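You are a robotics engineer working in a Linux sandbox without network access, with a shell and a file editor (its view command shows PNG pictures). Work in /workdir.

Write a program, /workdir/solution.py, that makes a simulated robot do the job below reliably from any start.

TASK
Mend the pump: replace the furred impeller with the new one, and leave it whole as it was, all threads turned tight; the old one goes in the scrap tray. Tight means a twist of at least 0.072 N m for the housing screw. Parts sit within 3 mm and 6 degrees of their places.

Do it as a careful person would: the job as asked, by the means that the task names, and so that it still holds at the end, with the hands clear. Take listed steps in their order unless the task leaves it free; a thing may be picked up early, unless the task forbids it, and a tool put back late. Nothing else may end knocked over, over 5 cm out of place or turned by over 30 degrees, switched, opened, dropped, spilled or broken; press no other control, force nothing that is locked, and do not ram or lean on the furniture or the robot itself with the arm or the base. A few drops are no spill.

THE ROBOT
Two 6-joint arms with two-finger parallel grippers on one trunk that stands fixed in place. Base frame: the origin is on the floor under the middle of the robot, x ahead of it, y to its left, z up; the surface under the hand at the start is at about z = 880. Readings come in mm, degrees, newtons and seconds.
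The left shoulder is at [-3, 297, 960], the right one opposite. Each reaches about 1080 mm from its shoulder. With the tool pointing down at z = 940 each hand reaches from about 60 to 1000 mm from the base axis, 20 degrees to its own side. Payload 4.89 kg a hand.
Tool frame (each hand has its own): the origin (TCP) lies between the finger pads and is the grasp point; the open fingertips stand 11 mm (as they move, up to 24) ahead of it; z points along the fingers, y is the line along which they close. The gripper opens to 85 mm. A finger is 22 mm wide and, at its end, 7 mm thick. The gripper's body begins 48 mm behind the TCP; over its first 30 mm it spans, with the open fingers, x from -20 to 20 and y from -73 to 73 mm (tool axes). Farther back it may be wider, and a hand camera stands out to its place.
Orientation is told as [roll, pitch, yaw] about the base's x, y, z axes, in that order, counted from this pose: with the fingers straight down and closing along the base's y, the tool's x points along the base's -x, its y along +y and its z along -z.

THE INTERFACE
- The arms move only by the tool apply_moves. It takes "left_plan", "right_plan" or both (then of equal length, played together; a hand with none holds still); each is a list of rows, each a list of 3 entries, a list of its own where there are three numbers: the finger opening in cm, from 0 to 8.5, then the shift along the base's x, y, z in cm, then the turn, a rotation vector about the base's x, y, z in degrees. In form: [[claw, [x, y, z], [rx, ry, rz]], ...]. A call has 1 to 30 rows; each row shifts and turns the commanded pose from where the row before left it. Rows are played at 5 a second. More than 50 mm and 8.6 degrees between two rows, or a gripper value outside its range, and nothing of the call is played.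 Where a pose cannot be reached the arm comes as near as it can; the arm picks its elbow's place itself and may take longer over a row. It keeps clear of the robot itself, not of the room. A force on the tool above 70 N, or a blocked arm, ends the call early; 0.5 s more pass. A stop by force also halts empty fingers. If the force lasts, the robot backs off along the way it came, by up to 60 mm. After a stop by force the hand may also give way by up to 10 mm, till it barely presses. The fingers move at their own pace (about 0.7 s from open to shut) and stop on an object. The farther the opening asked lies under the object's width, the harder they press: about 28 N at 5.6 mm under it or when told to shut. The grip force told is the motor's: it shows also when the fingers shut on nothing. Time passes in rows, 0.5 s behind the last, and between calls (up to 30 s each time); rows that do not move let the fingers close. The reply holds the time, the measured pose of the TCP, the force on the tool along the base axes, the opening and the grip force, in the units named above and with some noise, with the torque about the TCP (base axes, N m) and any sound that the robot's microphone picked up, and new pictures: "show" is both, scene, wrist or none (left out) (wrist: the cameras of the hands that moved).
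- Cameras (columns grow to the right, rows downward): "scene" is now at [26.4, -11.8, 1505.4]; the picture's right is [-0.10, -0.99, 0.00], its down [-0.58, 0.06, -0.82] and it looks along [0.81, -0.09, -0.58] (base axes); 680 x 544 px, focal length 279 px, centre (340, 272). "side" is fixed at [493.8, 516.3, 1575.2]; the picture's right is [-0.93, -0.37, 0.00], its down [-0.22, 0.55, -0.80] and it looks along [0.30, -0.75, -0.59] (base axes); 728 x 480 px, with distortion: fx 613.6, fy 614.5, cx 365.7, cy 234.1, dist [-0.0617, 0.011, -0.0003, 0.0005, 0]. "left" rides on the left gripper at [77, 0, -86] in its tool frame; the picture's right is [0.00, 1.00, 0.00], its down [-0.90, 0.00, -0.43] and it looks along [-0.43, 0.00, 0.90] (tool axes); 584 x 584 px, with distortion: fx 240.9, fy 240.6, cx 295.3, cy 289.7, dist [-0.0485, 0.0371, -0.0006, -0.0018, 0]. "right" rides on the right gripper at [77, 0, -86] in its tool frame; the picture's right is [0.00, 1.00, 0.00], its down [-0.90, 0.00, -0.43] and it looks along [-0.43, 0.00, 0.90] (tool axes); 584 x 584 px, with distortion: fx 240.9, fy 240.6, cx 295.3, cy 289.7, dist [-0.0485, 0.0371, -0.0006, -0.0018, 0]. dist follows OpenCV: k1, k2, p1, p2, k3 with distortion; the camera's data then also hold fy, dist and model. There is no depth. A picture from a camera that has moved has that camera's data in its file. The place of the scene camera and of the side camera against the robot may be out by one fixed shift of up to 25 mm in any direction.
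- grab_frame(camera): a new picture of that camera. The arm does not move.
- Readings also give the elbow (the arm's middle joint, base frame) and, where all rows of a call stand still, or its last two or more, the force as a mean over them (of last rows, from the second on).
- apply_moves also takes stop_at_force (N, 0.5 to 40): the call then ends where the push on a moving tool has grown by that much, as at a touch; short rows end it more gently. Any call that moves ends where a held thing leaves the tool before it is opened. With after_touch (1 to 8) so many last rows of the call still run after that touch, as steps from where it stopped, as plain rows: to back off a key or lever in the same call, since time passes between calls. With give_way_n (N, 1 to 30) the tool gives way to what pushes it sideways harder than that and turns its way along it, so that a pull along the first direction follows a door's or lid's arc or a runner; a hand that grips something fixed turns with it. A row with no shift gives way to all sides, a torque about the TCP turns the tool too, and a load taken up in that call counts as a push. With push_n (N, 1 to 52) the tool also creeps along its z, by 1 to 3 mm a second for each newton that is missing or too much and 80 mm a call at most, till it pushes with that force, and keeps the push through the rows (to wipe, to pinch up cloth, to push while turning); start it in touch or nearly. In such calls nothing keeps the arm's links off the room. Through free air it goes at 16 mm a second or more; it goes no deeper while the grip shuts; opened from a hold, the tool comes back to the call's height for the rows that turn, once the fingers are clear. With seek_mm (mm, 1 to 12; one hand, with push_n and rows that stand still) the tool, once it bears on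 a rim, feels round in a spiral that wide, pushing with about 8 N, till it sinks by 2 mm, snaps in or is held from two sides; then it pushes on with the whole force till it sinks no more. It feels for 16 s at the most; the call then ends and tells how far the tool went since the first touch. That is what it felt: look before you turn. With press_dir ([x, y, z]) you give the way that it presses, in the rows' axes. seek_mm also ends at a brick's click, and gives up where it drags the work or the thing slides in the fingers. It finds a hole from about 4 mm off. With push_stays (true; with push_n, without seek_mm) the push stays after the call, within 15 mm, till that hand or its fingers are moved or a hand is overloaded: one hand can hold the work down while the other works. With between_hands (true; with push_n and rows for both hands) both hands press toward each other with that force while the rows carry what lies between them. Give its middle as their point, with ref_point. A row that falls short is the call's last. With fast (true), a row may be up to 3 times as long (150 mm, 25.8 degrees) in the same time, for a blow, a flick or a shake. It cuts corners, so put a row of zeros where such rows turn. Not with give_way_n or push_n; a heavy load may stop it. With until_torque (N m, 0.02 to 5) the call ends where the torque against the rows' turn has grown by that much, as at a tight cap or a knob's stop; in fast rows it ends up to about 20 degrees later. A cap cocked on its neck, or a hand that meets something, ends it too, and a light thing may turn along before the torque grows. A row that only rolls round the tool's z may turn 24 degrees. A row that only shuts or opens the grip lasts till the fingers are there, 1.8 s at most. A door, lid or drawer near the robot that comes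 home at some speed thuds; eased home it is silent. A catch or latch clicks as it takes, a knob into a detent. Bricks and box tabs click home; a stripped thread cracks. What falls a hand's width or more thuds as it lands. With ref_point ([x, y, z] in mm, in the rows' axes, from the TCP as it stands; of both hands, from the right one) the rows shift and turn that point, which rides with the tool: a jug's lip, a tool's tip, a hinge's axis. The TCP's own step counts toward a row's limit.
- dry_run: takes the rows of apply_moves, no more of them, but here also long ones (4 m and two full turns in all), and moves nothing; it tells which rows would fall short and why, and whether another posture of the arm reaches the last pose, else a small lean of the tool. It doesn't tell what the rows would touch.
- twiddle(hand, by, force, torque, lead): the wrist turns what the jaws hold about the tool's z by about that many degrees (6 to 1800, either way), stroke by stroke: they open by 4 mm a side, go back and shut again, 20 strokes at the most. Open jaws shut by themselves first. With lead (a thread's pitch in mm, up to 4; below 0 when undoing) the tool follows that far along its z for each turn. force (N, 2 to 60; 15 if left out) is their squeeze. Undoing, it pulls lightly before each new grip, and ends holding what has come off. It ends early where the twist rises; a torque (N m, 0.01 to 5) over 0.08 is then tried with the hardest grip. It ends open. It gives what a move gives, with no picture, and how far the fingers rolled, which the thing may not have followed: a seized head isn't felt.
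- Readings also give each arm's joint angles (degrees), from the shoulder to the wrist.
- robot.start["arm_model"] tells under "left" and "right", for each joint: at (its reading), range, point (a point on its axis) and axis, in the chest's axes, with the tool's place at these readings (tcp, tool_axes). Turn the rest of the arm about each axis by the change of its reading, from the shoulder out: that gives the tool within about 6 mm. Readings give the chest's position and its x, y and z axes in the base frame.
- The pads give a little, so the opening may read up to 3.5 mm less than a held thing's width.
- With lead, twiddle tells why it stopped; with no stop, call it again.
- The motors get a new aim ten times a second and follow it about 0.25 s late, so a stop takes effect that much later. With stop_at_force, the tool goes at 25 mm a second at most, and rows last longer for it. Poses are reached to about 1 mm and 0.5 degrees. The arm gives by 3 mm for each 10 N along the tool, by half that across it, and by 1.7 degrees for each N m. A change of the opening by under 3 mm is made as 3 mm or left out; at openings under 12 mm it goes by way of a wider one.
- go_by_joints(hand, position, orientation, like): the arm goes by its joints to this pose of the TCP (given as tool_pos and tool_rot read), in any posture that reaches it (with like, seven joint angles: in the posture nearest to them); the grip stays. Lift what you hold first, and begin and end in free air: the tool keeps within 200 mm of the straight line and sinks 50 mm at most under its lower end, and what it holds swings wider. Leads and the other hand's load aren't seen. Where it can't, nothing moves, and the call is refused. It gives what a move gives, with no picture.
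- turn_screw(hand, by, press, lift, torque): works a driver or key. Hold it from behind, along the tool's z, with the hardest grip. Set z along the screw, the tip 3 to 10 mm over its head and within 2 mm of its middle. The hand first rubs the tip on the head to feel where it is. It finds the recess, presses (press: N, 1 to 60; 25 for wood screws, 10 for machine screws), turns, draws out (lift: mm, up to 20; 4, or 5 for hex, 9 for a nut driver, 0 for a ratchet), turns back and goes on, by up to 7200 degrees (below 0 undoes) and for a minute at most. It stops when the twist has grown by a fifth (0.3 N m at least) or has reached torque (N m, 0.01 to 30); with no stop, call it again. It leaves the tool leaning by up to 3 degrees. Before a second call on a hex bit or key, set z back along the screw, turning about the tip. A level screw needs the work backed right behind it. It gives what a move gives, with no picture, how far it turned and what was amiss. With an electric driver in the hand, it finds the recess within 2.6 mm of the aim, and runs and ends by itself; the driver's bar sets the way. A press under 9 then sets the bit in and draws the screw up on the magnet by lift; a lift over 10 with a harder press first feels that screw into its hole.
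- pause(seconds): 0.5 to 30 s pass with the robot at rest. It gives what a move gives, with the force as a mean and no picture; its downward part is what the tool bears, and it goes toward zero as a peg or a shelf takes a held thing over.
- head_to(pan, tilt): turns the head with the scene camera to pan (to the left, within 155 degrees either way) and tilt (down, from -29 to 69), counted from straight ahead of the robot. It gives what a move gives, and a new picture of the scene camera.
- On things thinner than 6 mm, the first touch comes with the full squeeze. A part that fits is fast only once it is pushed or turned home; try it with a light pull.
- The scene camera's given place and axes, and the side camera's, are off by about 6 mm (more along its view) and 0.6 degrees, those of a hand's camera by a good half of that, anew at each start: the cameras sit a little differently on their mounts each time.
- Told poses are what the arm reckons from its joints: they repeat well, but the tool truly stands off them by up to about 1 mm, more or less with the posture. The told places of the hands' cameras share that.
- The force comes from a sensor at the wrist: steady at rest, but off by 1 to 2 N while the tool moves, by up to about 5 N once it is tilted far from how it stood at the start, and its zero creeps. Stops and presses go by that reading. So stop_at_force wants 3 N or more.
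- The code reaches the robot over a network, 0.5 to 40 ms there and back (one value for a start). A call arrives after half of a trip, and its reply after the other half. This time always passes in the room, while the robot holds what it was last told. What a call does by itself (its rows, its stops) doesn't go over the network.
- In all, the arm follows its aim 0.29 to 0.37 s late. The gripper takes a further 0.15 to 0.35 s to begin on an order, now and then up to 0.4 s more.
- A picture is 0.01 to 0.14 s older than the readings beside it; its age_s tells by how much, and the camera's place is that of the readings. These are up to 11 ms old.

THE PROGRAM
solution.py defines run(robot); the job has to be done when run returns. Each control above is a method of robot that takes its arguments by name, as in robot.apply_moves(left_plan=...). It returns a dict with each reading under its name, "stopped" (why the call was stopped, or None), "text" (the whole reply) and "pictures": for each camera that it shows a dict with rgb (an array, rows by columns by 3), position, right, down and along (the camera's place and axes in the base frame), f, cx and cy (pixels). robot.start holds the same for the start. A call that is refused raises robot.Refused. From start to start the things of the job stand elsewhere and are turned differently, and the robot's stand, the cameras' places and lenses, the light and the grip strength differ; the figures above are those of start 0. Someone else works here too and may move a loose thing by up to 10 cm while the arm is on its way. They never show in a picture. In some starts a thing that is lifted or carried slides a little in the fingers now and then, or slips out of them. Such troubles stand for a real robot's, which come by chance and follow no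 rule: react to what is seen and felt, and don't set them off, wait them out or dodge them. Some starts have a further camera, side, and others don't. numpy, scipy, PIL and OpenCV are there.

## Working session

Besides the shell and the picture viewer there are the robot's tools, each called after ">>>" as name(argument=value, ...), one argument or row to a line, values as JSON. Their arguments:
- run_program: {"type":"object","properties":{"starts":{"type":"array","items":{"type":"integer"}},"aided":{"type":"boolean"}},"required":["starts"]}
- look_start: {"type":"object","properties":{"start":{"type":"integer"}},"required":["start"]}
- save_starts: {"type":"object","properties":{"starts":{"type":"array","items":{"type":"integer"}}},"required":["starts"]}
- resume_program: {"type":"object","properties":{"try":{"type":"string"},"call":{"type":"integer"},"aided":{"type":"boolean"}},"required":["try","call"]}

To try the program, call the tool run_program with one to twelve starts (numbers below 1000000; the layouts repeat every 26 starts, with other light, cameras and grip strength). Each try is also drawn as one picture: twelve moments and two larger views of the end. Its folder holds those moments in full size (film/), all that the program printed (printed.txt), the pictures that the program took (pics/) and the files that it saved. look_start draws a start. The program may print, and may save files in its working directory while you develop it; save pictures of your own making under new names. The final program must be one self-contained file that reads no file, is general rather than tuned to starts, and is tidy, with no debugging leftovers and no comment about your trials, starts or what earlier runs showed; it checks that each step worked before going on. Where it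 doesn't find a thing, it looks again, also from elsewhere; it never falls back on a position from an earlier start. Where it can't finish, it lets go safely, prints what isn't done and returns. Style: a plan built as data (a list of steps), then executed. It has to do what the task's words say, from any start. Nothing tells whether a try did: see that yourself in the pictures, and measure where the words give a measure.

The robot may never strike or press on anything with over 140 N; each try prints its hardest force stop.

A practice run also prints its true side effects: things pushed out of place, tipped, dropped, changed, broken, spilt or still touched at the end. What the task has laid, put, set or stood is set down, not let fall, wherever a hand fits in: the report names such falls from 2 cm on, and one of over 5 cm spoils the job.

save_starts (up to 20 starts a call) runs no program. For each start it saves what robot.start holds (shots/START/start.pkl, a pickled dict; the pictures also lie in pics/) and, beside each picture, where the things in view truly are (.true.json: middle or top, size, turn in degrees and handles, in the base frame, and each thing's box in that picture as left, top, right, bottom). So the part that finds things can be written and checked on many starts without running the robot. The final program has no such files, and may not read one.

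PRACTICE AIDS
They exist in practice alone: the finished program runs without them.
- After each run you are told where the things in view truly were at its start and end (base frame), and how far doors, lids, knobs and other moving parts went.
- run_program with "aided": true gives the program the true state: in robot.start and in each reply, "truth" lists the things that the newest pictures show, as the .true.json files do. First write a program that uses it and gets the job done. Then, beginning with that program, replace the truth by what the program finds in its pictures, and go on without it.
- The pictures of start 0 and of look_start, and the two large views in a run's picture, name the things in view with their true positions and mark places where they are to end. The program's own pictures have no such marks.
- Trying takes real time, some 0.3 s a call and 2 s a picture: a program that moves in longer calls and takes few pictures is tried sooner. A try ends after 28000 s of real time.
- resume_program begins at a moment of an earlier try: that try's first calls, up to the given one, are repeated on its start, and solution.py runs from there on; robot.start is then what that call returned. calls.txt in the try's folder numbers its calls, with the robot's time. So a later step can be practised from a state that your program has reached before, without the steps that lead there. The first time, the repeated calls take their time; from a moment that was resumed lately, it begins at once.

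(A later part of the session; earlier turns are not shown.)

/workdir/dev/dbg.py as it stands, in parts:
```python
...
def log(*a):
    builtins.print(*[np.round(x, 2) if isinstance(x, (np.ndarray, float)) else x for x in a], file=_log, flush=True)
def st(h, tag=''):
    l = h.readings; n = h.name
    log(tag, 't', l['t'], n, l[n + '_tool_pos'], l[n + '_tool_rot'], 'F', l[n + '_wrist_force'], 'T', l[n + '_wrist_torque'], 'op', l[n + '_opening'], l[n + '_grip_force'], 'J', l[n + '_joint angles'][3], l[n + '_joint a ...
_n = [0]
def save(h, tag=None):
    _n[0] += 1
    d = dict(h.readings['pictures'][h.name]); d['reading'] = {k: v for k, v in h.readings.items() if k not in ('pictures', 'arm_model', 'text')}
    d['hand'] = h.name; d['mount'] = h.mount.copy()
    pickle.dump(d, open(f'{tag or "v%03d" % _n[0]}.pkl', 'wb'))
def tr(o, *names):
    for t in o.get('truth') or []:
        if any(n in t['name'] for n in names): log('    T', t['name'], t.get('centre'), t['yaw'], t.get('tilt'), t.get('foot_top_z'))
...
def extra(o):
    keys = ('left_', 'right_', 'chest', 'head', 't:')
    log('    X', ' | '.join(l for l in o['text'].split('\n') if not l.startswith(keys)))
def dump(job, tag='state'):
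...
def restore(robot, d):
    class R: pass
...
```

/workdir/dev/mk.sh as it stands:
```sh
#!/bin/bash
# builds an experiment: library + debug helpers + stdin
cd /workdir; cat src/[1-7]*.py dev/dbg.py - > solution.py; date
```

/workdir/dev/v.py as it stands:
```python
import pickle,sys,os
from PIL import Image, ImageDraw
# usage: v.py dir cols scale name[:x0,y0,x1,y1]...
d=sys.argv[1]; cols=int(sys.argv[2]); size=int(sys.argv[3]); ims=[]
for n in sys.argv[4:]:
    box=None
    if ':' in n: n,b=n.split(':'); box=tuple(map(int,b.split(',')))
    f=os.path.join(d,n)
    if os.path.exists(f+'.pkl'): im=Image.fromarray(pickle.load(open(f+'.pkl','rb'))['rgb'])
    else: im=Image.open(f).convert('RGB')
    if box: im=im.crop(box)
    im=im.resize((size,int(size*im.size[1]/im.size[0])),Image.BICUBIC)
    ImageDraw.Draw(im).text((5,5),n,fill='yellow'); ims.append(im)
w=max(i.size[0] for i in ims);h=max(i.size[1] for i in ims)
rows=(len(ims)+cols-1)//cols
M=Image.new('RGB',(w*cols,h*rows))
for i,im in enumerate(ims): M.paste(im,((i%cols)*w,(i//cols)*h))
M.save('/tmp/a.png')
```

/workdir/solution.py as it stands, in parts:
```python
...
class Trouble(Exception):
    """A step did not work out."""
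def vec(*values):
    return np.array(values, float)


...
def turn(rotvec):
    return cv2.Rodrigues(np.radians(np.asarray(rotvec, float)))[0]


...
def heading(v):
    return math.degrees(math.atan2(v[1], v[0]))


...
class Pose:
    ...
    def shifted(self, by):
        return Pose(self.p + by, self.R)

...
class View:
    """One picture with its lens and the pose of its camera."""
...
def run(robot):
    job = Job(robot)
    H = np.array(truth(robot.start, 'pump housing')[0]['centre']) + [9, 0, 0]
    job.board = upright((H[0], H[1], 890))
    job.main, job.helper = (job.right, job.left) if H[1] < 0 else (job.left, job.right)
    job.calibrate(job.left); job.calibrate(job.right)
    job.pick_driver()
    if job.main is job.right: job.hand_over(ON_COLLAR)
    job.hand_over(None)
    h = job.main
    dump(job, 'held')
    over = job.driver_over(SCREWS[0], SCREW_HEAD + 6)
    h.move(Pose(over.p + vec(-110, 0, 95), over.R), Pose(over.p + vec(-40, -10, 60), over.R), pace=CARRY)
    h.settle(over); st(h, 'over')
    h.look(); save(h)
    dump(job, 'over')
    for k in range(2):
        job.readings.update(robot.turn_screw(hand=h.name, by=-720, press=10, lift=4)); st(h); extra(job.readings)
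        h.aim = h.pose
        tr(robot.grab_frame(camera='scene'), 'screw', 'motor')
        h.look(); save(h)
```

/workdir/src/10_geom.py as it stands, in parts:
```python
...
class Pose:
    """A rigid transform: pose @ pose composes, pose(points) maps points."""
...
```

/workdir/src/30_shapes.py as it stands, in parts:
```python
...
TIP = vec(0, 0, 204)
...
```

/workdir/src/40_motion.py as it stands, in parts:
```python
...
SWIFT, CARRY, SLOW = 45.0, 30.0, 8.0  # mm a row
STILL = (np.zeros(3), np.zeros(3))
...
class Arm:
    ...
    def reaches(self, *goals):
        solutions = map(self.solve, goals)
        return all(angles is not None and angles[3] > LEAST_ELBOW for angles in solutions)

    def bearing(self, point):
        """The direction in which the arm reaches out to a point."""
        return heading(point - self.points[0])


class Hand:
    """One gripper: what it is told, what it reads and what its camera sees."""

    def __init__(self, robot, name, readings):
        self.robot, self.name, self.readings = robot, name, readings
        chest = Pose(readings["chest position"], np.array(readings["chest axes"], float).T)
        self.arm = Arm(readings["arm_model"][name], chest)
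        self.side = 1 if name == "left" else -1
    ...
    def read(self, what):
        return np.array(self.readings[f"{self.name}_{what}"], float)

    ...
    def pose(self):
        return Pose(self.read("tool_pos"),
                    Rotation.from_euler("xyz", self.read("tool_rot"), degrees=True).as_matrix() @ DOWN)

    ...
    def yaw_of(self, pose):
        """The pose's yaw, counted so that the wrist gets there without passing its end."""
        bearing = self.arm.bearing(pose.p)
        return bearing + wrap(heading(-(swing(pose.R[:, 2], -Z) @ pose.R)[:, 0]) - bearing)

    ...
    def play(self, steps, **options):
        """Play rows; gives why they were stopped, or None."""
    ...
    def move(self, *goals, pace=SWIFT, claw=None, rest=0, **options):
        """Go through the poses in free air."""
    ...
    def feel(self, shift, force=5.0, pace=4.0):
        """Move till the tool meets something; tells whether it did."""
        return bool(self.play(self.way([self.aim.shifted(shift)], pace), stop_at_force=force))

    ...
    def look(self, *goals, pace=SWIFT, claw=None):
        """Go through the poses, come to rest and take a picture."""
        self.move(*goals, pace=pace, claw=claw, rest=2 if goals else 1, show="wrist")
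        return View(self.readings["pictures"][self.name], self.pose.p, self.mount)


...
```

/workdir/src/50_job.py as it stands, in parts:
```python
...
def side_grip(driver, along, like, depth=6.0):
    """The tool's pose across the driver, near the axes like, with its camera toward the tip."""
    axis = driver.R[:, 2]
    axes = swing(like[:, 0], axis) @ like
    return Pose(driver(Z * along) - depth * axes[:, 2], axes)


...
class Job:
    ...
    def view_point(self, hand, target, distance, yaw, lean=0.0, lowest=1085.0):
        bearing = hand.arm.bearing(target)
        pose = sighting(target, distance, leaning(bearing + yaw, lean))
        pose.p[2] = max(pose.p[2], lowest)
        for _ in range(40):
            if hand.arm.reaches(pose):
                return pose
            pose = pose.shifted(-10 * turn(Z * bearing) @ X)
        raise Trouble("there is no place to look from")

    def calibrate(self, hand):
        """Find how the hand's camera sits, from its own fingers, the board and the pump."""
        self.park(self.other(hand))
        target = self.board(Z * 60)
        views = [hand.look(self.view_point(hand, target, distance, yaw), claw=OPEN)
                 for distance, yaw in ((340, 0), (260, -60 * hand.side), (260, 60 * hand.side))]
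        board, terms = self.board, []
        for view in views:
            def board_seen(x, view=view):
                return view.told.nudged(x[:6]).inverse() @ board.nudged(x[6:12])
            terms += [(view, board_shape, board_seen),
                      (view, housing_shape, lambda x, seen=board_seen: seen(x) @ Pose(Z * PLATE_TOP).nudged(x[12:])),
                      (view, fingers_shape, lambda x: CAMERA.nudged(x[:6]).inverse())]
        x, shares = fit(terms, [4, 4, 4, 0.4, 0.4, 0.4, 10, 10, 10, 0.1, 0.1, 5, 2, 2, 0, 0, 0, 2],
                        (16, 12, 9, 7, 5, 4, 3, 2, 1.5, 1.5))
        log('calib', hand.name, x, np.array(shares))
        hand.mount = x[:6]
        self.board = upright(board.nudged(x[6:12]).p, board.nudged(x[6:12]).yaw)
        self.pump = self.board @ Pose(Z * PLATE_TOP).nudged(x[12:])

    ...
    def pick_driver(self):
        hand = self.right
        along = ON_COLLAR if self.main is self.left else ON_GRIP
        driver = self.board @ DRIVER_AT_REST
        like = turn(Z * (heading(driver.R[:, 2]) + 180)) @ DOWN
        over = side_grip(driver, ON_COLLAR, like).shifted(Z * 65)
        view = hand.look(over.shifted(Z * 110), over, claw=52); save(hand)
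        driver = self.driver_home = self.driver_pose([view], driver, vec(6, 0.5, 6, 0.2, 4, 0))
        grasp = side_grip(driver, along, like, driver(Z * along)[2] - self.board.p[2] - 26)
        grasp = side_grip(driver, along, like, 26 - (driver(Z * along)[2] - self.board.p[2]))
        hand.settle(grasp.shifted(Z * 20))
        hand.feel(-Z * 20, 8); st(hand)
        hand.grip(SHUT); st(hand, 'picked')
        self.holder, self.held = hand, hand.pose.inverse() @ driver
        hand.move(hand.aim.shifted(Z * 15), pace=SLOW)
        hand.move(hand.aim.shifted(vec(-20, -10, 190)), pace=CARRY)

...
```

>>> run_program(
  starts=[22,4],
  aided=true,
)

```text
start 22: the program crashed; ended at 46 s after 20 calls; force stops 0; side effects: drainpump driver is still touched; picture: runs/008_start22/film.png
truly, at the start (base frame, mm): new impeller middle [725.0, -50.0, 903.0], turned -90.0 degrees; strainer middle [745.0, 80.0, 981.0], turned -90.0 degrees; pump housing middle [736.0, 80.0, 998.0], turned -90.0 degrees; housing screw middle [745.0, 128.0, 957.0], turned -90.0 degrees; housing screw middle [745.0, 32.0, 957.0], turned -90.0 degrees; furred impeller middle [745.0, 80.0, 969.0], turned -90.0 degrees; drainpump scrap top [755.0, 270.0, 894.0], turned -90.0 degrees; scrap tray middle [755.0, 270.0, 904.0], turned -90.0 degrees; pump motor middle [745.0, 80.0, 934.0], turned -90.0 degrees
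truly, at the end (base frame, mm): new impeller middle [725.0, -50.0, 903.0], turned -90.0 degrees; strainer middle [745.0, 80.0, 981.0], turned -90.0 degrees; pump housing middle [736.0, 80.0, 998.0], turned -90.0 degrees; housing screw middle [745.0, 128.0, 957.0], turned -90.0 degrees; housing screw middle [745.0, 32.0, 957.0], turned -90.0 degrees; furred impeller middle [745.0, 80.0, 969.0], turned -90.0 degrees; drainpump scrap top [755.0, 270.0, 894.0], turned -90.0 degrees; cross screwdriver middle [650.0, -16.0, 1100.0], turned -89.0 degrees; pump motor middle [745.0, 80.0, 934.0], turned -90.0 degrees; drain pump job board middle [755.0, 80.0, 893.0], turned -90.0 degrees; scrap tray middle [755.0, 270.0, 904.0], turned -90.0 degrees; washed stamp middle [900.0, -260.0, 915.0], turned -90.0 degrees; drain pump leaflet middle [1012.0, 150.0, 1013.0], turned -91.0 degrees
truly, parts that move: ticket printer power switch turns from 0 (shut) to 24 (open) degrees: -0 at the start, -0 to -0 on the way, -0 at the end; ticket printer lid turns from 0 (shut) to 95 (open) degrees: -0 at the start, -0 to -0 on the way, -0 at the end
Traceback (most recent call last):
  File "solution.py", line 751, in run
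    job.hand_over(None)
    ~~~~~~~~~~~~~^^^^^^
  File "solution.py", line 667, in hand_over
    goal = grasp(self.check_driver())
                 ~~~~~~~~~~~~~~~~~^^
  File "solution.py", line 624, in check_driver
    save(self.left); save(self.right)
    ~~~~^^^^^^^^^^^
  File "solution.py", line 702, in save
    d = dict(h.readings['pictures'][h.name]); d['reading'] = {k: v for k, v in h.readings.items() if k not in ('pictures', 'arm_model', 'text')}
             ~~~~~~~~~~~~~~~~~~~~~~^^^^^^^^
KeyError: 'left'

start 4: the program crashed; ended at 29 s after 9 calls; force stops 0; side effects: none; picture: runs/008_start4/film.png
truly, at the start (base frame, mm): new impeller middle [776.0, -239.0, 903.0], turned 108.0 degrees; pump housing middle [836.0, -120.0, 998.0], turned -90.0 degrees; housing screw middle [845.0, -72.0, 957.0], turned -90.0 degrees; housing screw middle [845.0, -168.0, 957.0], turned -90.0 degrees; drainpump scrap top [855.0, 70.0, 894.0], turned -90.0 degrees
truly, at the end (base frame, mm): new impeller middle [776.0, -239.0, 903.0], turned 108.0 degrees; pump housing middle [836.0, -120.0, 998.0], turned -90.0 degrees; housing screw middle [845.0, -72.0, 957.0], turned -90.0 degrees; housing screw middle [845.0, -168.0, 957.0], turned -90.0 degrees; drainpump scrap top [855.0, 70.0, 894.0], turned -90.0 degrees; cross screwdriver middle [905.0, -295.0, 905.0], turned -90.0 degrees; pump motor middle [845.0, -120.0, 934.0], turned -90.0 degrees; drain pump job board middle [855.0, -120.0, 893.0], turned -90.0 degrees; washed stamp middle [1000.0, -460.0, 915.0], turned -90.0 degrees; drain pump leaflet middle [1099.0, -25.0, 1013.0], turned -94.0 degrees; ticket printer power switch middle [1154.0, -400.0, 944.0], turned to -0.0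 degrees (shut 0.0, open 24.0); ticket printer print key middle [1195.0, -398.0, 992.0], slid to -0.0 (shut 0.0, open 3.0); scrap tray middle [855.0, 70.0, 904.0], turned -90.0 degrees; ticket printer middle [1250.0, -361.0, 935.0], turned -90.0 degrees; ticket printer lid middle [1283.0, -361.0, 997.0], turned to -0.0 degrees (shut 0.0, open 95.0)
truly, parts that move: ticket printer power switch turns from 0 (shut) to 24 (open) degrees: -0 at the start, -0 to -0 on the way, -0 at the end; ticket printer print key slides from 0 (shut) to 3 (open) mm: -0 at the start, -0 to -0 on the way, -0 at the end; ticket printer lid turns from 0 (shut) to 95 (open) degrees: -0 at the start, -0 to -0 on the way, -0 at the end
Traceback (most recent call last):
  File "solution.py", line 749, in run
    job.pick_driver()
    ~~~~~~~~~~~~~~~^^
  File "solution.py", line 636, in pick_driver
    view = hand.look(over.shifted(Z * 110), over, claw=52); save(hand)
  File "solution.py", line 530, in look
    self.move(*goals, pace=pace, claw=claw, rest=2 if goals else 1, show="wrist")
    ~~~~~~~~~^^^^^^^^^^^^^^^^^^^^^^^^^^^^^^^^^^^^^^^^^^^^^^^^^^^^^^^^^^^^^^^^^^^^
  File "solution.py", line 507, in move
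    raise Trouble(f"the {self.name} hand fell short of its goal")
<run_path>.Trouble: the right hand fell short of its goal
```

```bash
cd /workdir; python3 - <<'E'
import re
p='src/40_motion.py'; s=open(p).read()
s=s.replace('''        return heading(point - self.points[0])
''','''        return heading(point - self.points[0])

    def drawn_in(self, pose):
        """The pose, shifted toward the shoulder as far as it takes to reach it."""
        inward = -turn(Z * self.bearing(pose.p)) @ X
        for distance in range(0, 400, 5):
            if self.reaches(pose.shifted(distance * inward)):
                return pose.shifted(distance * inward)
        raise Trouble("a place is out of the arm's reach")
''')
s=s.replace('''        return View(self.readings["pictures"][self.name], self.pose.p, self.mount)''','''        save(self)  #D
        return View(self.readings["pictures"][self.name], self.pose.p, self.mount)''')
open(p,'w').write(s)
p='src/50_job.py'; s=open(p).read()
s=s.replace("        save(self.left); save(self.right)\n","").replace("; save(hand)","")
a=s.index("        for _ in range(40):"); b=s.index("    def calibrate")
s=s[:a]+"        return hand.arm.drawn_in(pose)\n\n"+s[b:]
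s=s.replace("""        view = hand.look(over.shifted(Z * 110), over, claw=52)""","""        view = hand.look(hand.arm.drawn_in(over.shifted(Z * 110)), hand.arm.drawn_in(over), claw=52)""")
s=s.replace("        grasp = side_grip(driver, along, like, driver(Z * along)[2] - self.board.p[2] - 26)\n","")
s=s.replace("hand.move(hand.aim.shifted(vec(-20, -10, 190)), pace=CARRY)","hand.move(hand.arm.drawn_in(hand.aim.shifted(vec(0, -30, 190))), pace=CARRY)")
open(p,'w').write(s)
p='dev/dbg.py'; s=open(p).read()
s=s.replace("    pickle.dump(d, open(f'{tag or","    log('  pic', _n[0], h.name)\n    pickle.dump(d, open(f'{tag or")
open(p,'w').write(s)
E
sed -n '/^def run/,$p' solution.py | sed 's/; save(h)//' > /tmp/r.py; dev/mk.sh < /tmp/r.py; cat runs/008_start22/log.txt runs/008_start4/log.txt
```

```text
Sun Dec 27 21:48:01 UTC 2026
calib left [-4.38 -0.75  3.01 -0.08  0.01  0.06 -0.15 -0.35 -0.13 -0.04 -0.06  0.06
  0.26  0.01  0.    0.    0.   -0.05] [0.96 0.96 0.96 0.74 0.93 1.   0.9  0.93 0.99]
calib right [ 0.15 -0.62  5.13  0.18 -0.13 -0.06  0.32  1.35  0.06 -0.01 -0.04 -0.06
  0.1  -0.32  0.    0.    0.    0.16] [0.93 0.9  0.93 0.69 0.88 0.96 0.91 0.79 1.  ]
driver [0.31 0.09 0.13] [-0.03 -0.44 -0.  ] [-1.2400e+00  1.9000e-01  2.0413e+02] 0.56
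 t 35.0 right [805.0, -78.7, 916.2] [0.2, -2.9, 89.5] F [0.5, 0.0, 0.3] T [0.01, 0.06, 0.03] op 52.4 0.0 J 53.2 -75.1 
picked t 37.1 right [804.9, -79.0, 916.2] [0.2, -3.0, 89.5] F [0.2, -0.8, 0.0] T [0.0, 0.03, 0.02] op 27.2 20.8 J 53.3 -75.2 
giving t 42.0 right [649.4, -10.3, 1119.4] [-0.3, -45.2, 90.5] F [0.7, -0.1, -1.3] T [0.08, 0.09, 0.1] op 27.2 20.3 J 83.6 -76.6 
calib left [-4.14 -0.62 -1.15  0.07 -0.04 -0.18  0.33  0.25 -0.72  0.    0.02  0.06
 -0.39 -0.3   0.    0.    0.   -0.26] [0.78 0.86 0.96 0.79 0.65 1.   0.77 0.67 1.  ]
calib right [ 0.69 -1.83 -0.52  0.06 -0.04 -0.17 -0.66 -0.15  0.11  0.01  0.01 -0.04
  0.17 -0.3   0.    0.    0.   -0.02] [0.91 0.9  0.92 0.71 0.94 0.97 0.88 0.93 0.99]
```

>>> run_program(
  starts=[22,4],
  aided=true,
)

```text
start 22: the program ran to its end; ended at 176 s after 42 calls; force stops 0; side effects: drainpump driver is still touched; picture: runs/009_start22/film.png
truly, at the start (base frame, mm): new impeller middle [725.0, -50.0, 903.0], turned -90.0 degrees; strainer middle [745.0, 80.0, 981.0], turned -90.0 degrees; pump housing middle [736.0, 80.0, 998.0], turned -90.0 degrees; housing screw middle [745.0, 128.0, 957.0], turned -90.0 degrees; housing screw middle [745.0, 32.0, 957.0], turned -90.0 degrees; furred impeller middle [745.0, 80.0, 969.0], turned -90.0 degrees; drainpump scrap top [755.0, 270.0, 894.0], turned -90.0 degrees; scrap tray middle [755.0, 270.0, 904.0], turned -90.0 degrees; pump motor middle [745.0, 80.0, 934.0], turned -90.0 degrees
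truly, at the end (base frame, mm): new impeller middle [725.0, -50.0, 903.0], turned -90.0 degrees; strainer middle [745.0, 80.0, 981.0], turned -90.0 degrees; pump housing middle [736.0, 80.0, 998.0], turned -90.0 degrees; housing screw middle [745.0, 128.0, 957.0], turned -90.0 degrees; housing screw middle [745.0, 32.0, 960.0], turned -166.0 degrees; furred impeller middle [745.0, 80.0, 969.0], turned -90.0 degrees; drainpump scrap top [755.0, 270.0, 894.0], turned -90.0 degrees; cross screwdriver middle [746.0, 28.0, 1068.0], turned -94.0 degrees; pump motor middle [745.0, 80.0, 934.0], turned -90.0 degrees; drain pump job board middle [755.0, 80.0, 893.0], turned -90.0 degrees; drain pump leaflet middle [1012.0, 150.0, 1013.0], turned -91.0 degrees; scrap tray middle [755.0, 270.0, 904.0], turned -90.0 degrees; washed stamp middle [900.0, -260.0, 915.0], turned -90.0 degrees; ticket printer power switch middle [1054.0, -200.0, 944.0], turned to -0.0 degrees (shut 0.0, open 24.0); ticket printer print key middle [1095.0, -198.0, 992.0], slid to -0.0 (shut 0.0, open 3.0)
truly, parts that move: ticket printer power switch turns from 0 (shut) to 24 (open) degrees: -0 at the start, -0 to -0 on the way, -0 at the end; ticket printer lid turns from 0 (shut) to 95 (open) degrees: -0 at the start, -0 to -0 on the way, -0 at the end; ticket printer print key slides from 0 (shut) to 3 (open) mm: -0 at the start, -0 to -0 on the way, -0 at the end

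start 4: the program ran to its end; ended at 194 s after 57 calls; force stops 0; side effects: drainpump driver is still touched; picture: runs/009_start4/film.png
truly, at the start (base frame, mm): new impeller middle [776.0, -239.0, 903.0], turned 108.0 degrees; pump housing middle [836.0, -120.0, 998.0], turned -90.0 degrees; housing screw middle [845.0, -72.0, 957.0], turned -90.0 degrees; housing screw middle [845.0, -168.0, 957.0], turned -90.0 degrees; drainpump scrap top [855.0, 70.0, 894.0], turned -90.0 degrees
truly, at the end (base frame, mm): new impeller middle [776.0, -239.0, 903.0], turned 108.0 degrees; strainer middle [845.0, -120.0, 981.0], turned -90.0 degrees; pump housing middle [836.0, -120.0, 998.0], turned -90.0 degrees; housing screw middle [845.0, -72.0, 957.0], turned -90.0 degrees; housing screw middle [845.0, -168.0, 960.0], turned 73.0 degrees; drainpump scrap top [855.0, 70.0, 894.0], turned -90.0 degrees; cross screwdriver middle [845.0, -172.0, 1068.0], turned -3.0 degrees; pump motor middle [845.0, -120.0, 934.0], turned -90.0 degrees; drain pump job board middle [855.0, -120.0, 893.0], turned -90.0 degrees; scrap tray middle [855.0, 70.0, 904.0], turned -90.0 degrees; drain pump leaflet middle [1099.0, -25.0, 1013.0], turned -94.0 degrees; washed stamp middle [1000.0, -460.0, 915.0], turned -90.0 degrees; ticket printer power switch middle [1154.0, -400.0, 944.0], turned to -0.0 degrees (shut 0.0, open 24.0); ticket printer print key middle [1195.0, -398.0, 992.0], slid to -0.0 (shut 0.0, open 3.0)
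truly, parts that move: ticket printer power switch turns from 0 (shut) to 24 (open) degrees: -0 at the start, -0 to -0 on the way, -0 at the end; ticket printer print key slides from 0 (shut) to 3 (open) mm: -0 at the start, -0 to -0 on the way, -0 at the end; ticket printer lid turns from 0 (shut) to 95 (open) degrees: -0 at the start, -0 to -0 on the way, -0 at the end
```

```bash
cd /workdir; cat runs/009_start22/log.txt; echo; cat runs/009_start4/log.txt
```

```text
  pic 1 left
  pic 2 left
  pic 3 left
calib left [-4.44 -0.79  3.01 -0.1   0.04  0.05 -0.09 -0.25 -0.11 -0.03 -0.06  0.08
  0.25 -0.07  0.    0.    0.   -0.05] [0.96 0.95 0.97 0.74 0.94 1.   0.9  0.91 0.99]
  pic 4 right
  pic 5 right
  pic 6 right
calib right [ 0.12 -0.64  5.11  0.17 -0.13 -0.08  0.25  1.21  0.1  -0.   -0.05 -0.05
  0.08 -0.34  0.    0.    0.    0.13] [0.94 0.92 0.93 0.72 0.87 0.96 0.92 0.79 1.  ]
  pic 7 right
driver [0.28 0.03 0.1 ] [-0.01 -0.42  0.  ] [-1.220e+00  7.000e-02  2.041e+02] 0.63
 t 35.2 right [804.8, -78.2, 916.1] [0.0, -3.3, 89.8] F [0.4, 0.0, 0.4] T [-0.01, 0.05, 0.03] op 52.4 0.0 J 53.7 -75.5 
picked t 37.3 right [804.7, -78.2, 916.2] [0.0, -3.3, 89.8] F [0.1, -0.7, 0.4] T [0.04, 0.01, 0.03] op 27.2 21.2 J 53.7 -75.5 
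giving t 42.6 right [649.2, -9.7, 1120.0] [0.2, -44.9, 89.7] F [0.7, -0.2, -1.3] T [0.09, 0.07, 0.08] op 27.2 20.2 J 83.5 -75.8 
  pic 8 left
  pic 9 right
driver [-0.92  1.47  0.16] [ 0.39  0.34 -0.  ] [3.0000e-01 9.0000e-02 2.0415e+02] 0.5
held right [-85.26   0.44  12.66] [ 1.1874e+02 -9.0000e-02  1.3640e+01]
there t 54.3 left [648.8, 31.4, 1143.0] [-45.0, 0.1, -0.1] F [1.6, -1.2, 0.6] T [0.17, 0.13, -0.14] op 54.5 0.0 J 81.9 11.1 
shut t 56.4 left [648.8, 31.6, 1143.1] [-45.0, 0.1, -0.1] F [1.7, -1.0, 0.9] T [0.4, 0.16, -0.24] op 29.3 20.6 J 81.9 11.1 
 t 56.4 right [649.7, -9.6, 1120.4] [0.2, -44.9, 89.6] F [0.3, -0.5, -0.9] T [-0.08, 0.03, 0.09] op 27.2 20.9 J 83.3 -75.8 
alone t 57.6 left [648.8, 31.4, 1142.9] [-45.0, 0.1, -0.1] F [1.5, -1.4, 0.7] T [0.24, 0.13, -0.14] op 29.3 20.7 J 81.9 11.1 
  pic 10 left
  pic 11 right
driver [ 0.35 -0.01  0.02] [-0.04 -0.15  0.  ] [-1.7000e-01  1.4000e-01  2.0402e+02] 0.76
held left [ -1.15  -0.27 -40.32] [ -0.65   0.22 163.68]
DUMP held t 65.6
lean 0.0
over t 72.2 left [743.9, 32.3, 1134.2] [0.2, -0.1, 0.0] F [-0.6, 0.1, -0.6] T [-0.03, -0.09, 0.01] op 29.3 21.2 J 28.0 19.8 
  pic 12 left
DUMP over t 73.0
 t 135.5 left [744.6, 31.0, 1133.9] [-0.2, -0.1, 115.1] F [-0.1, 0.0, -1.2] T [-0.01, -0.02, -0.02] op 29.3 20.9 J 27.7 134.9 
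    X turned: -482.0
    T housing screw [745.0, 128.0, 957.0] -90.0 0 [949.0, 965.0]
    T housing screw [745.0, 32.0, 958.0] -140.0 0 [950.0, 966.0]
    T cross screwdriver [748.0, 34.0, 1071.0] 25.0 86 [968.0, 1174.0]
    T pump motor [745.0, 80.0, 934.0] -90.0 0 [890.0, 978.0]
  pic 13 left
 t 175.5 left [745.2, 32.0, 1130.6] [0.2, -0.1, -0.4] F [-0.3, 0.2, -0.9] T [-0.03, -0.05, 0.01] op 29.3 21.3 J 28.3 19.4 
    X turned: -718.0
    T housing screw [745.0, 128.0, 957.0] -90.0 0 [949.0, 965.0]
    T housing screw [745.0, 32.0, 960.0] -166.0 0 [952.0, 968.0]
    T cross screwdriver [746.0, 28.0, 1068.0] -94.0 87 [965.0, 1171.0]
    T pump motor [745.0, 80.0, 934.0] -90.0 0 [890.0, 978.0]
  pic 14 left

  pic 1 left
  pic 2 left
  pic 3 left
calib left [-4.11 -0.54 -1.16  0.1  -0.05 -0.18  0.33  0.37 -0.95  0.    0.02  0.05
 -0.4  -0.46  0.    0.    0.   -0.3 ] [0.8  0.87 0.96 0.78 0.64 1.   0.78 0.72 1.  ]
  pic 4 right
  pic 5 right
  pic 6 right
calib right [ 0.7  -1.84 -0.47  0.05 -0.04 -0.16 -0.65 -0.38  0.28  0.02 -0.01 -0.03
  0.25 -0.23  0.    0.    0.   -0.05] [0.91 0.9  0.95 0.72 0.93 1.   0.88 0.94 0.91]
  pic 7 right
driver [ 0.53  0.03 -0.22] [ 0.   -0.48  0.  ] [-1.1900e+00  2.0000e-02  2.0377e+02] 0.64
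 t 37.4 right [905.2, -235.3, 914.6] [0.2, -3.0, 89.4] F [0.6, 0.1, 0.2] T [-0.02, 0.08, 0.01] op 52.3 0.1 J 35.7 -86.8 
picked t 39.6 right [905.2, -235.3, 914.8] [0.2, -3.0, 89.4] F [0.6, 0.6, 0.7] T [-0.07, 0.05, 0.03] op 33.1 42.6 J 35.7 -86.8 
giving t 46.5 right [693.9, -10.3, 1115.4] [59.8, 0.0, 0.2] F [0.2, 1.6, 2.1] T [-0.45, 0.01, 0.0] op 32.8 42.9 J 83.2 11.3 
  pic 8 left
  pic 9 right
driver [-0.12  1.21  0.78] [ 0.05  0.23 -0.  ] [  0.7    1.03 204.78] 0.49
held right [-41.25   0.49   9.44] [162.74  -0.84  10.33]
there t 58.2 left [649.0, 2.6, 1113.1] [-60.0, -0.2, -0.1] F [2.5, 0.5, 1.6] T [0.09, 0.12, -0.34] op 54.2 0.1 J 91.4 13.8 
shut t 59.7 left [649.1, 2.7, 1113.0] [-60.0, -0.2, -0.1] F [2.4, -0.4, 1.3] T [0.55, 0.15, -0.28] op 27.3 42.6 J 91.4 13.7 
 t 59.7 right [694.0, -10.5, 1115.3] [59.8, 0.0, 0.3] F [0.8, 2.3, 2.4] T [-0.89, 0.06, -0.04] op 32.8 42.8 J 83.1 11.1 
alone t 61.2 left [649.1, 2.6, 1112.9] [-60.0, -0.2, 0.0] F [2.4, 0.8, 1.5] T [0.08, 0.12, -0.31] op 27.3 42.7 J 91.4 13.8 
  pic 10 left
  pic 11 right
driver [ 0.51  0.9  -0.49] [ 0.31 -0.14  0.  ] [  0.    -0.21 203.5 ] 0.56
held left [-86.6   -0.85   5.87] [117.4    0.16   6.16]
giving t 71.3 left [650.0, 3.6, 1113.7] [-0.1, -44.9, -89.8] F [2.1, 0.2, 1.0] T [0.05, 0.18, -0.23] op 27.3 42.5 J 83.6 -75.1 
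  pic 12 left
  pic 13 right
driver [-1.29 -1.47  0.91] [-0.85  1.27 -0.  ] [  3.23   1.56 204.84] 0.51
held left [-85.69  -0.2    4.02] [118.23   0.4    9.74]
there t 83.4 right [651.0, -32.2, 1142.8] [43.2, 0.2, 0.0] F [0.9, 0.9, 1.7] T [-0.25, 0.13, 0.08] op 54.2 0.1 J 80.6 11.3 
shut t 85.4 right [650.8, -32.3, 1142.9] [43.3, 0.2, 0.0] F [1.6, 1.5, 1.7] T [-0.28, 0.14, 0.07] op 33.1 42.3 J 80.7 11.3 
 t 85.4 left [650.0, 3.8, 1114.2] [0.0, -44.9, -90.0] F [1.6, 0.3, 1.1] T [0.01, 0.16, -0.25] op 27.3 42.9 J 83.6 -75.3 
alone t 86.7 right [650.7, -32.3, 1142.6] [43.2, 0.2, 0.0] F [0.9, 1.3, 1.8] T [-0.32, 0.11, 0.08] op 33.1 41.9 J 80.7 11.3 
  pic 14 left
  pic 15 right
driver [ 0.36  0.23 -0.98] [ 0.35 -0.85 -0.  ] [ -2.68  -1.02 202.99] 0.67
held right [  1.03  -0.42 -41.08] [  0.34   3.89 162.88]
DUMP held t 95.1
lean 2.5
over t 102.2 right [838.2, -174.8, 1133.5] [0.9, -2.4, 0.0] F [0.5, -0.1, -1.0] T [0.0, 0.07, 0.01] op 33.1 41.8 J 18.6 7.8 
  pic 16 right
DUMP over t 103.1
 t 158.3 right [837.9, -171.1, 1132.4] [-2.8, 1.1, 146.2] F [-0.2, 0.3, -1.4] T [-0.03, -0.04, -0.01] op 32.8 41.5 J 19.5 -138.3 
    X turned: -481.0
    T housing screw [845.0, -72.0, 957.0] -90.0 0 [949.0, 965.0]
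    T housing screw [845.0, -168.0, 958.0] 90.0 0 [950.0, 966.0]
    T cross screwdriver [845.0, -171.0, 1071.0] 9.0 85 [967.0, 1174.0]
    T pump motor [845.0, -120.0, 934.0] -90.0 0 [890.0, 978.0]
  pic 17 right
 t 192.6 right [839.0, -170.2, 1126.8] [-2.4, 0.1, 128.7] F [-0.9, 0.3, -1.2] T [-0.04, -0.13, 0.0] op 32.8 40.7 J 18.6 -120.6 
    X turned: -717.0
    T housing screw [845.0, -72.0, 957.0] -90.0 0 [949.0, 965.0]
    T housing screw [845.0, -168.0, 960.0] 73.0 0 [952.0, 968.0]
    T cross screwdriver [845.0, -171.0, 1068.0] -3.0 85 [964.0, 1171.0]
    T pump motor [845.0, -120.0, 934.0] -90.0 0 [890.0, 978.0]
  pic 18 right
```

View /workdir/runs/009_start4/film.png

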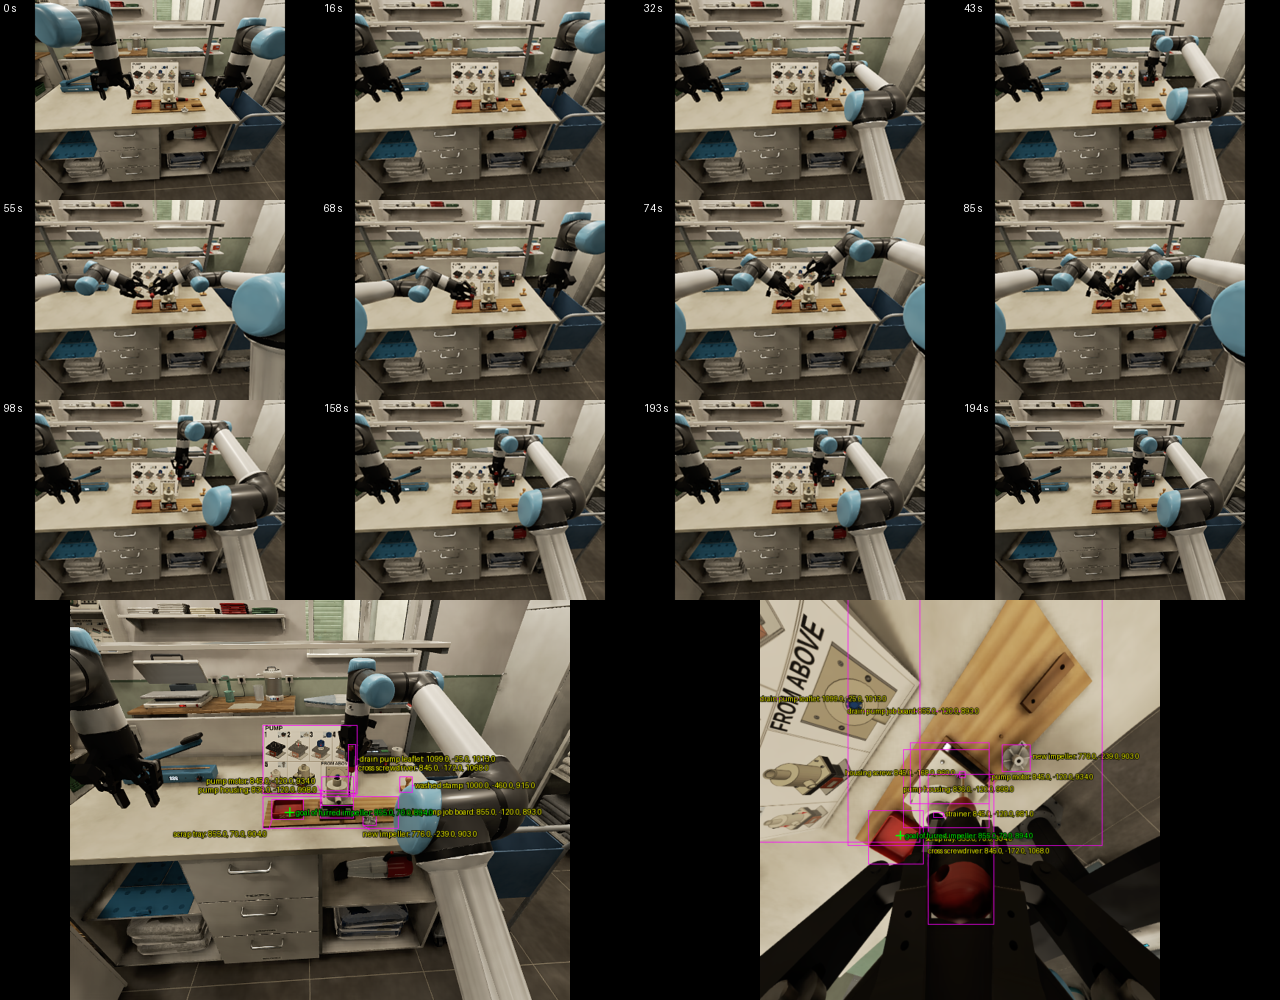

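```bash
cd /workdir; python3 dev/v.py runs/009_start4 4 390 v008 v009 v010 v011 v012 v013 v014 v015 v016:200,180,400,380 v017:200,180,400,380 v018:200,180,400,380 ../009_start22/v012:200,180,400,380; ls -la --time-style=full-iso runs/009_start4 runs/009_start22 | head -30
```

```text
runs/009_start22:
total 15532
drwxr-xr-x  4 agent agent    4096 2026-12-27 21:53:53.573381300 +0000 .
drwxr-xr-x 12 agent agent    4096 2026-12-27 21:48:22.745369208 +0000 ..
-rw-r--r--  1 agent agent     914 1970-01-01 00:00:00.000000000 +0000 calls.txt
drwxr-xr-x  2 agent agent    4096 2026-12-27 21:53:53.553381299 +0000 film
-rw-r--r--  1 agent agent 1438824 1970-01-01 00:00:00.000000000 +0000 film.png
-rw-r--r--  1 agent agent    3444 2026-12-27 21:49:32.921292953 +0000 held.txt
-rw-r--r--  1 agent agent    2778 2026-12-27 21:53:24.401380234 +0000 log.txt
-rw-r--r--  1 agent agent    3386 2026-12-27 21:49:44.538562031 +0000 over.txt
drwxr-xr-x  2 agent agent    4096 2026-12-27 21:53:24.389915187 +0000 pics
-rw-r--r--  1 agent agent       0 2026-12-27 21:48:22.867732039 +0000 printed.txt
-rw-r--r--  1 agent agent   34025 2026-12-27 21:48:22.572843726 +0000 solution.py
-rw-r--r--  1 agent agent 1026726 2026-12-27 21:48:26.623313935 +0000 v001.pkl
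-rw-r--r--  1 agent agent 1027099 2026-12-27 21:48:28.846625312 +0000 v002.pkl
-rw-r--r--  1 agent agent 1027099 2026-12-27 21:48:31.857572213 +0000 v003.pkl
-rw-r--r--  1 agent agent 1026727 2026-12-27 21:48:36.918477391 +0000 v004.pkl
-rw-r--r--  1 agent agent 1026853 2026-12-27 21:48:39.215598634 +0000 v005.pkl
-rw-r--r--  1 agent agent 1026853 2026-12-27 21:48:42.297593831 +0000 v006.pkl
-rw-r--r--  1 agent agent 1027435 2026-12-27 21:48:46.433433964 +0000 v007.pkl
-rw-r--r--  1 agent agent 1026852 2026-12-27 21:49:05.972116660 +0000 v008.pkl
-rw-r--r--  1 agent agent 1026853 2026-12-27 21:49:07.922328653 +0000 v009.pkl
-rw-r--r--  1 agent agent 1026852 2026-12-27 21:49:25.419713010 +0000 v010.pkl
-rw-r--r--  1 agent agent 1026853 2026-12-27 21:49:27.180362345 +0000 v011.pkl
-rw-r--r--  1 agent agent 1027099 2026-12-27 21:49:44.532755231 +0000 v012.pkl
-rw-r--r--  1 agent agent 1027298 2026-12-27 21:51:57.870814744 +0000 v013.pkl
-rw-r--r--  1 agent agent 1027298 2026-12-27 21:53:24.404348816 +0000 v014.pkl

runs/009_start4:
total 19528
```

View /tmp/a.png

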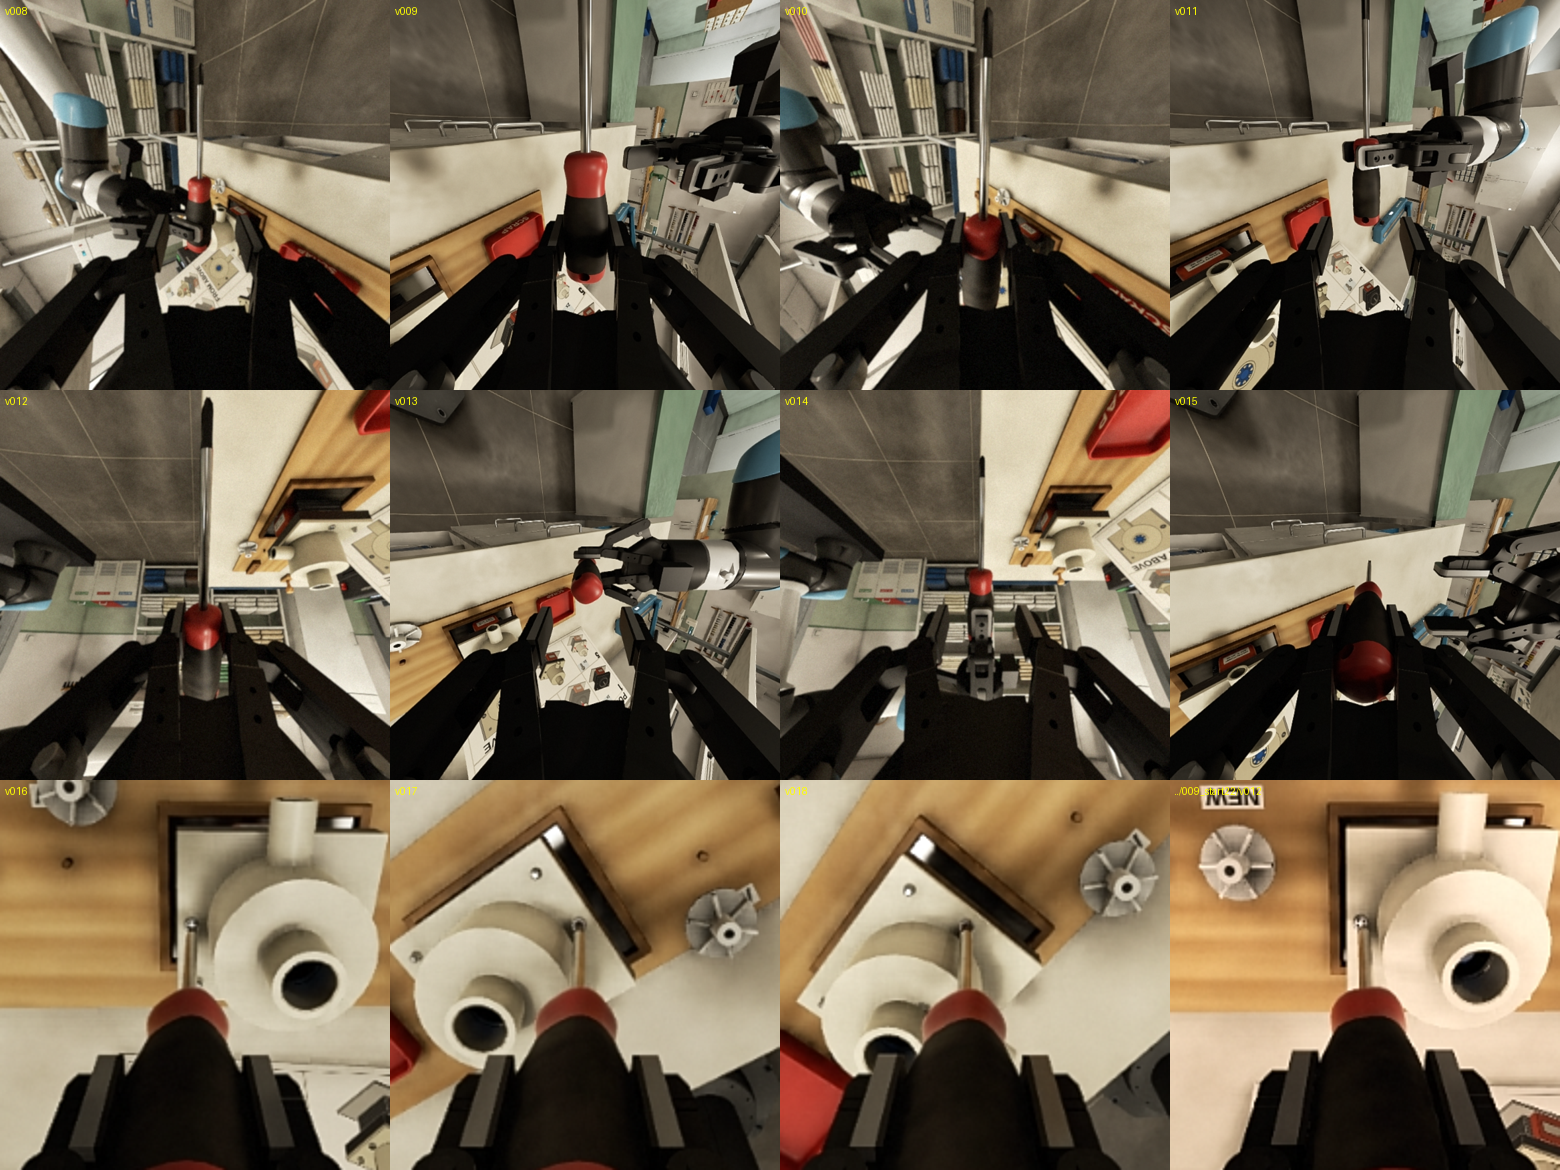

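```bash
cd /workdir; tail -12 runs/009_start22/calls.txt; tail -12 runs/009_start4/calls.txt
cat > /tmp/r.py <<'E'
def run(robot):
    job = restore(robot, STATE); h = job.main; o = job.helper
    tip = job.held(TIP)
    def T(tag):
        st(h, tag); log('      tip', h.pose(tip)); extra(h.readings)
    def scene(): tr(robot.grab_frame(camera='scene'), 'housing screw', 'motor')
    def roll(angle, n):
        axis = h.aim.R[:, 2]
        return [(np.zeros(3), axis * angle / n)] * n
    def about_tip(steps, **opt):
        p = h.aim(tip)
        r = h.play(steps, ref_point=[float(v) for v in h.aim.R @ tip], **opt)
        if not r: h.aim = Pose(p + sum(s for s, _ in steps) - h.aim.R @ tip, h.aim.R)
        return r
    seat = h.pose(tip).copy()
    log('yaw', h.yaw_of(h.pose), 'J7', h.read('joint angles')[6])
    try:
        about_tip(roll(135, 6)); T('back')
    except robot.Refused as e:
        log('refused', e)
        about_tip(roll(135, 16)); T('back')
    for k in range(4):
        h.feel(-Z * 14, 4); T('touch')
        try:
            about_tip(roll(-280, 12), push_n=8); T('turned')
        except robot.Refused as e:
            log('refused', e); return
        scene()
        h.aim = h.pose
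        up = vec(seat[0], seat[1], h.pose(tip)[2] + 6) - h.pose(tip)
        about_tip([(up, np.zeros(3)), STILL] + roll(280, 12)); T('back')
E
(echo "STATE = $(cat runs/009_start22/over.txt)"; cat /tmp/r.py) | dev/mk.sh
```

```text
31 65.6 s apply_moves
32 68.0 s apply_moves
33 69.7 s apply_moves
34 70.9 s apply_moves
35 72.2 s apply_moves
36 73.0 s apply_moves
37 135.5 s turn_screw
38 135.5 s grab_frame
39 136.4 s apply_moves
40 175.5 s turn_screw
41 175.5 s grab_frame
42 176.4 s apply_moves
46 95.1 s apply_moves
47 97.9 s apply_moves
48 99.6 s apply_moves
49 100.9 s apply_moves
50 102.2 s apply_moves
51 103.1 s apply_moves
52 158.3 s turn_screw
53 158.3 s grab_frame
54 159.2 s apply_moves
55 192.6 s turn_screw
56 192.6 s grab_frame
57 193.6 s apply_moves
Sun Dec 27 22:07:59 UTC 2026
```

>>> resume_program(
  try="009_start22",
  call=36,
  aided=true,
)

```text
start 22: the program ran to its end; ended at 109 s after 18 calls; force stops 0; side effects: drainpump driver is still touched; picture: runs/010_start22/film.png
truly, at the start (base frame, mm): new impeller middle [725.0, -50.0, 903.0], turned -90.0 degrees; strainer middle [745.0, 80.0, 981.0], turned -90.0 degrees; pump housing middle [736.0, 80.0, 998.0], turned -90.0 degrees; housing screw middle [745.0, 128.0, 957.0], turned -90.0 degrees; housing screw middle [745.0, 32.0, 957.0], turned -90.0 degrees; furred impeller middle [745.0, 80.0, 969.0], turned -90.0 degrees; drainpump scrap top [755.0, 270.0, 894.0], turned -90.0 degrees; scrap tray middle [755.0, 270.0, 904.0], turned -90.0 degrees; pump motor middle [745.0, 80.0, 934.0], turned -90.0 degrees
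truly, at the end (base frame, mm): new impeller middle [725.0, -50.0, 903.0], turned -90.0 degrees; strainer middle [745.0, 80.0, 981.0], turned -90.0 degrees; pump housing middle [736.0, 80.0, 998.0], turned -90.0 degrees; housing screw middle [745.0, 128.0, 957.0], turned -90.0 degrees; housing screw middle [745.0, 32.0, 958.0], turned -114.0 degrees; furred impeller middle [745.0, 80.0, 969.0], turned -90.0 degrees; drainpump scrap top [755.0, 270.0, 894.0], turned -90.0 degrees; cross screwdriver middle [742.0, 35.0, 1068.0], turned 131.0 degrees; pump motor middle [745.0, 80.0, 934.0], turned -90.0 degrees; drain pump job board middle [755.0, 80.0, 893.0], turned -90.0 degrees; drain pump leaflet middle [1012.0, 150.0, 1013.0], turned -91.0 degrees; scrap tray middle [755.0, 270.0, 904.0], turned -90.0 degrees; washed stamp middle [900.0, -260.0, 915.0], turned -90.0 degrees; ticket printer power switch middle [1054.0, -200.0, 944.0], turned to -0.0 degrees (shut 0.0, open 24.0); ticket printer print key middle [1095.0, -198.0, 992.0], slid to -0.0 (shut 0.0, open 3.0)
truly, parts that move: ticket printer power switch turns from 0 (shut) to 24 (open) degrees: -0 at the start, -0 to -0 on the way, -0 at the end; ticket printer lid turns from 0 (shut) to 95 (open) degrees: -0 at the start, -0 to -0 on the way, -0 at the end; ticket printer print key slides from 0 (shut) to 3 (open) mm: -0 at the start, -0 to -0 on the way, -0 at the end
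```

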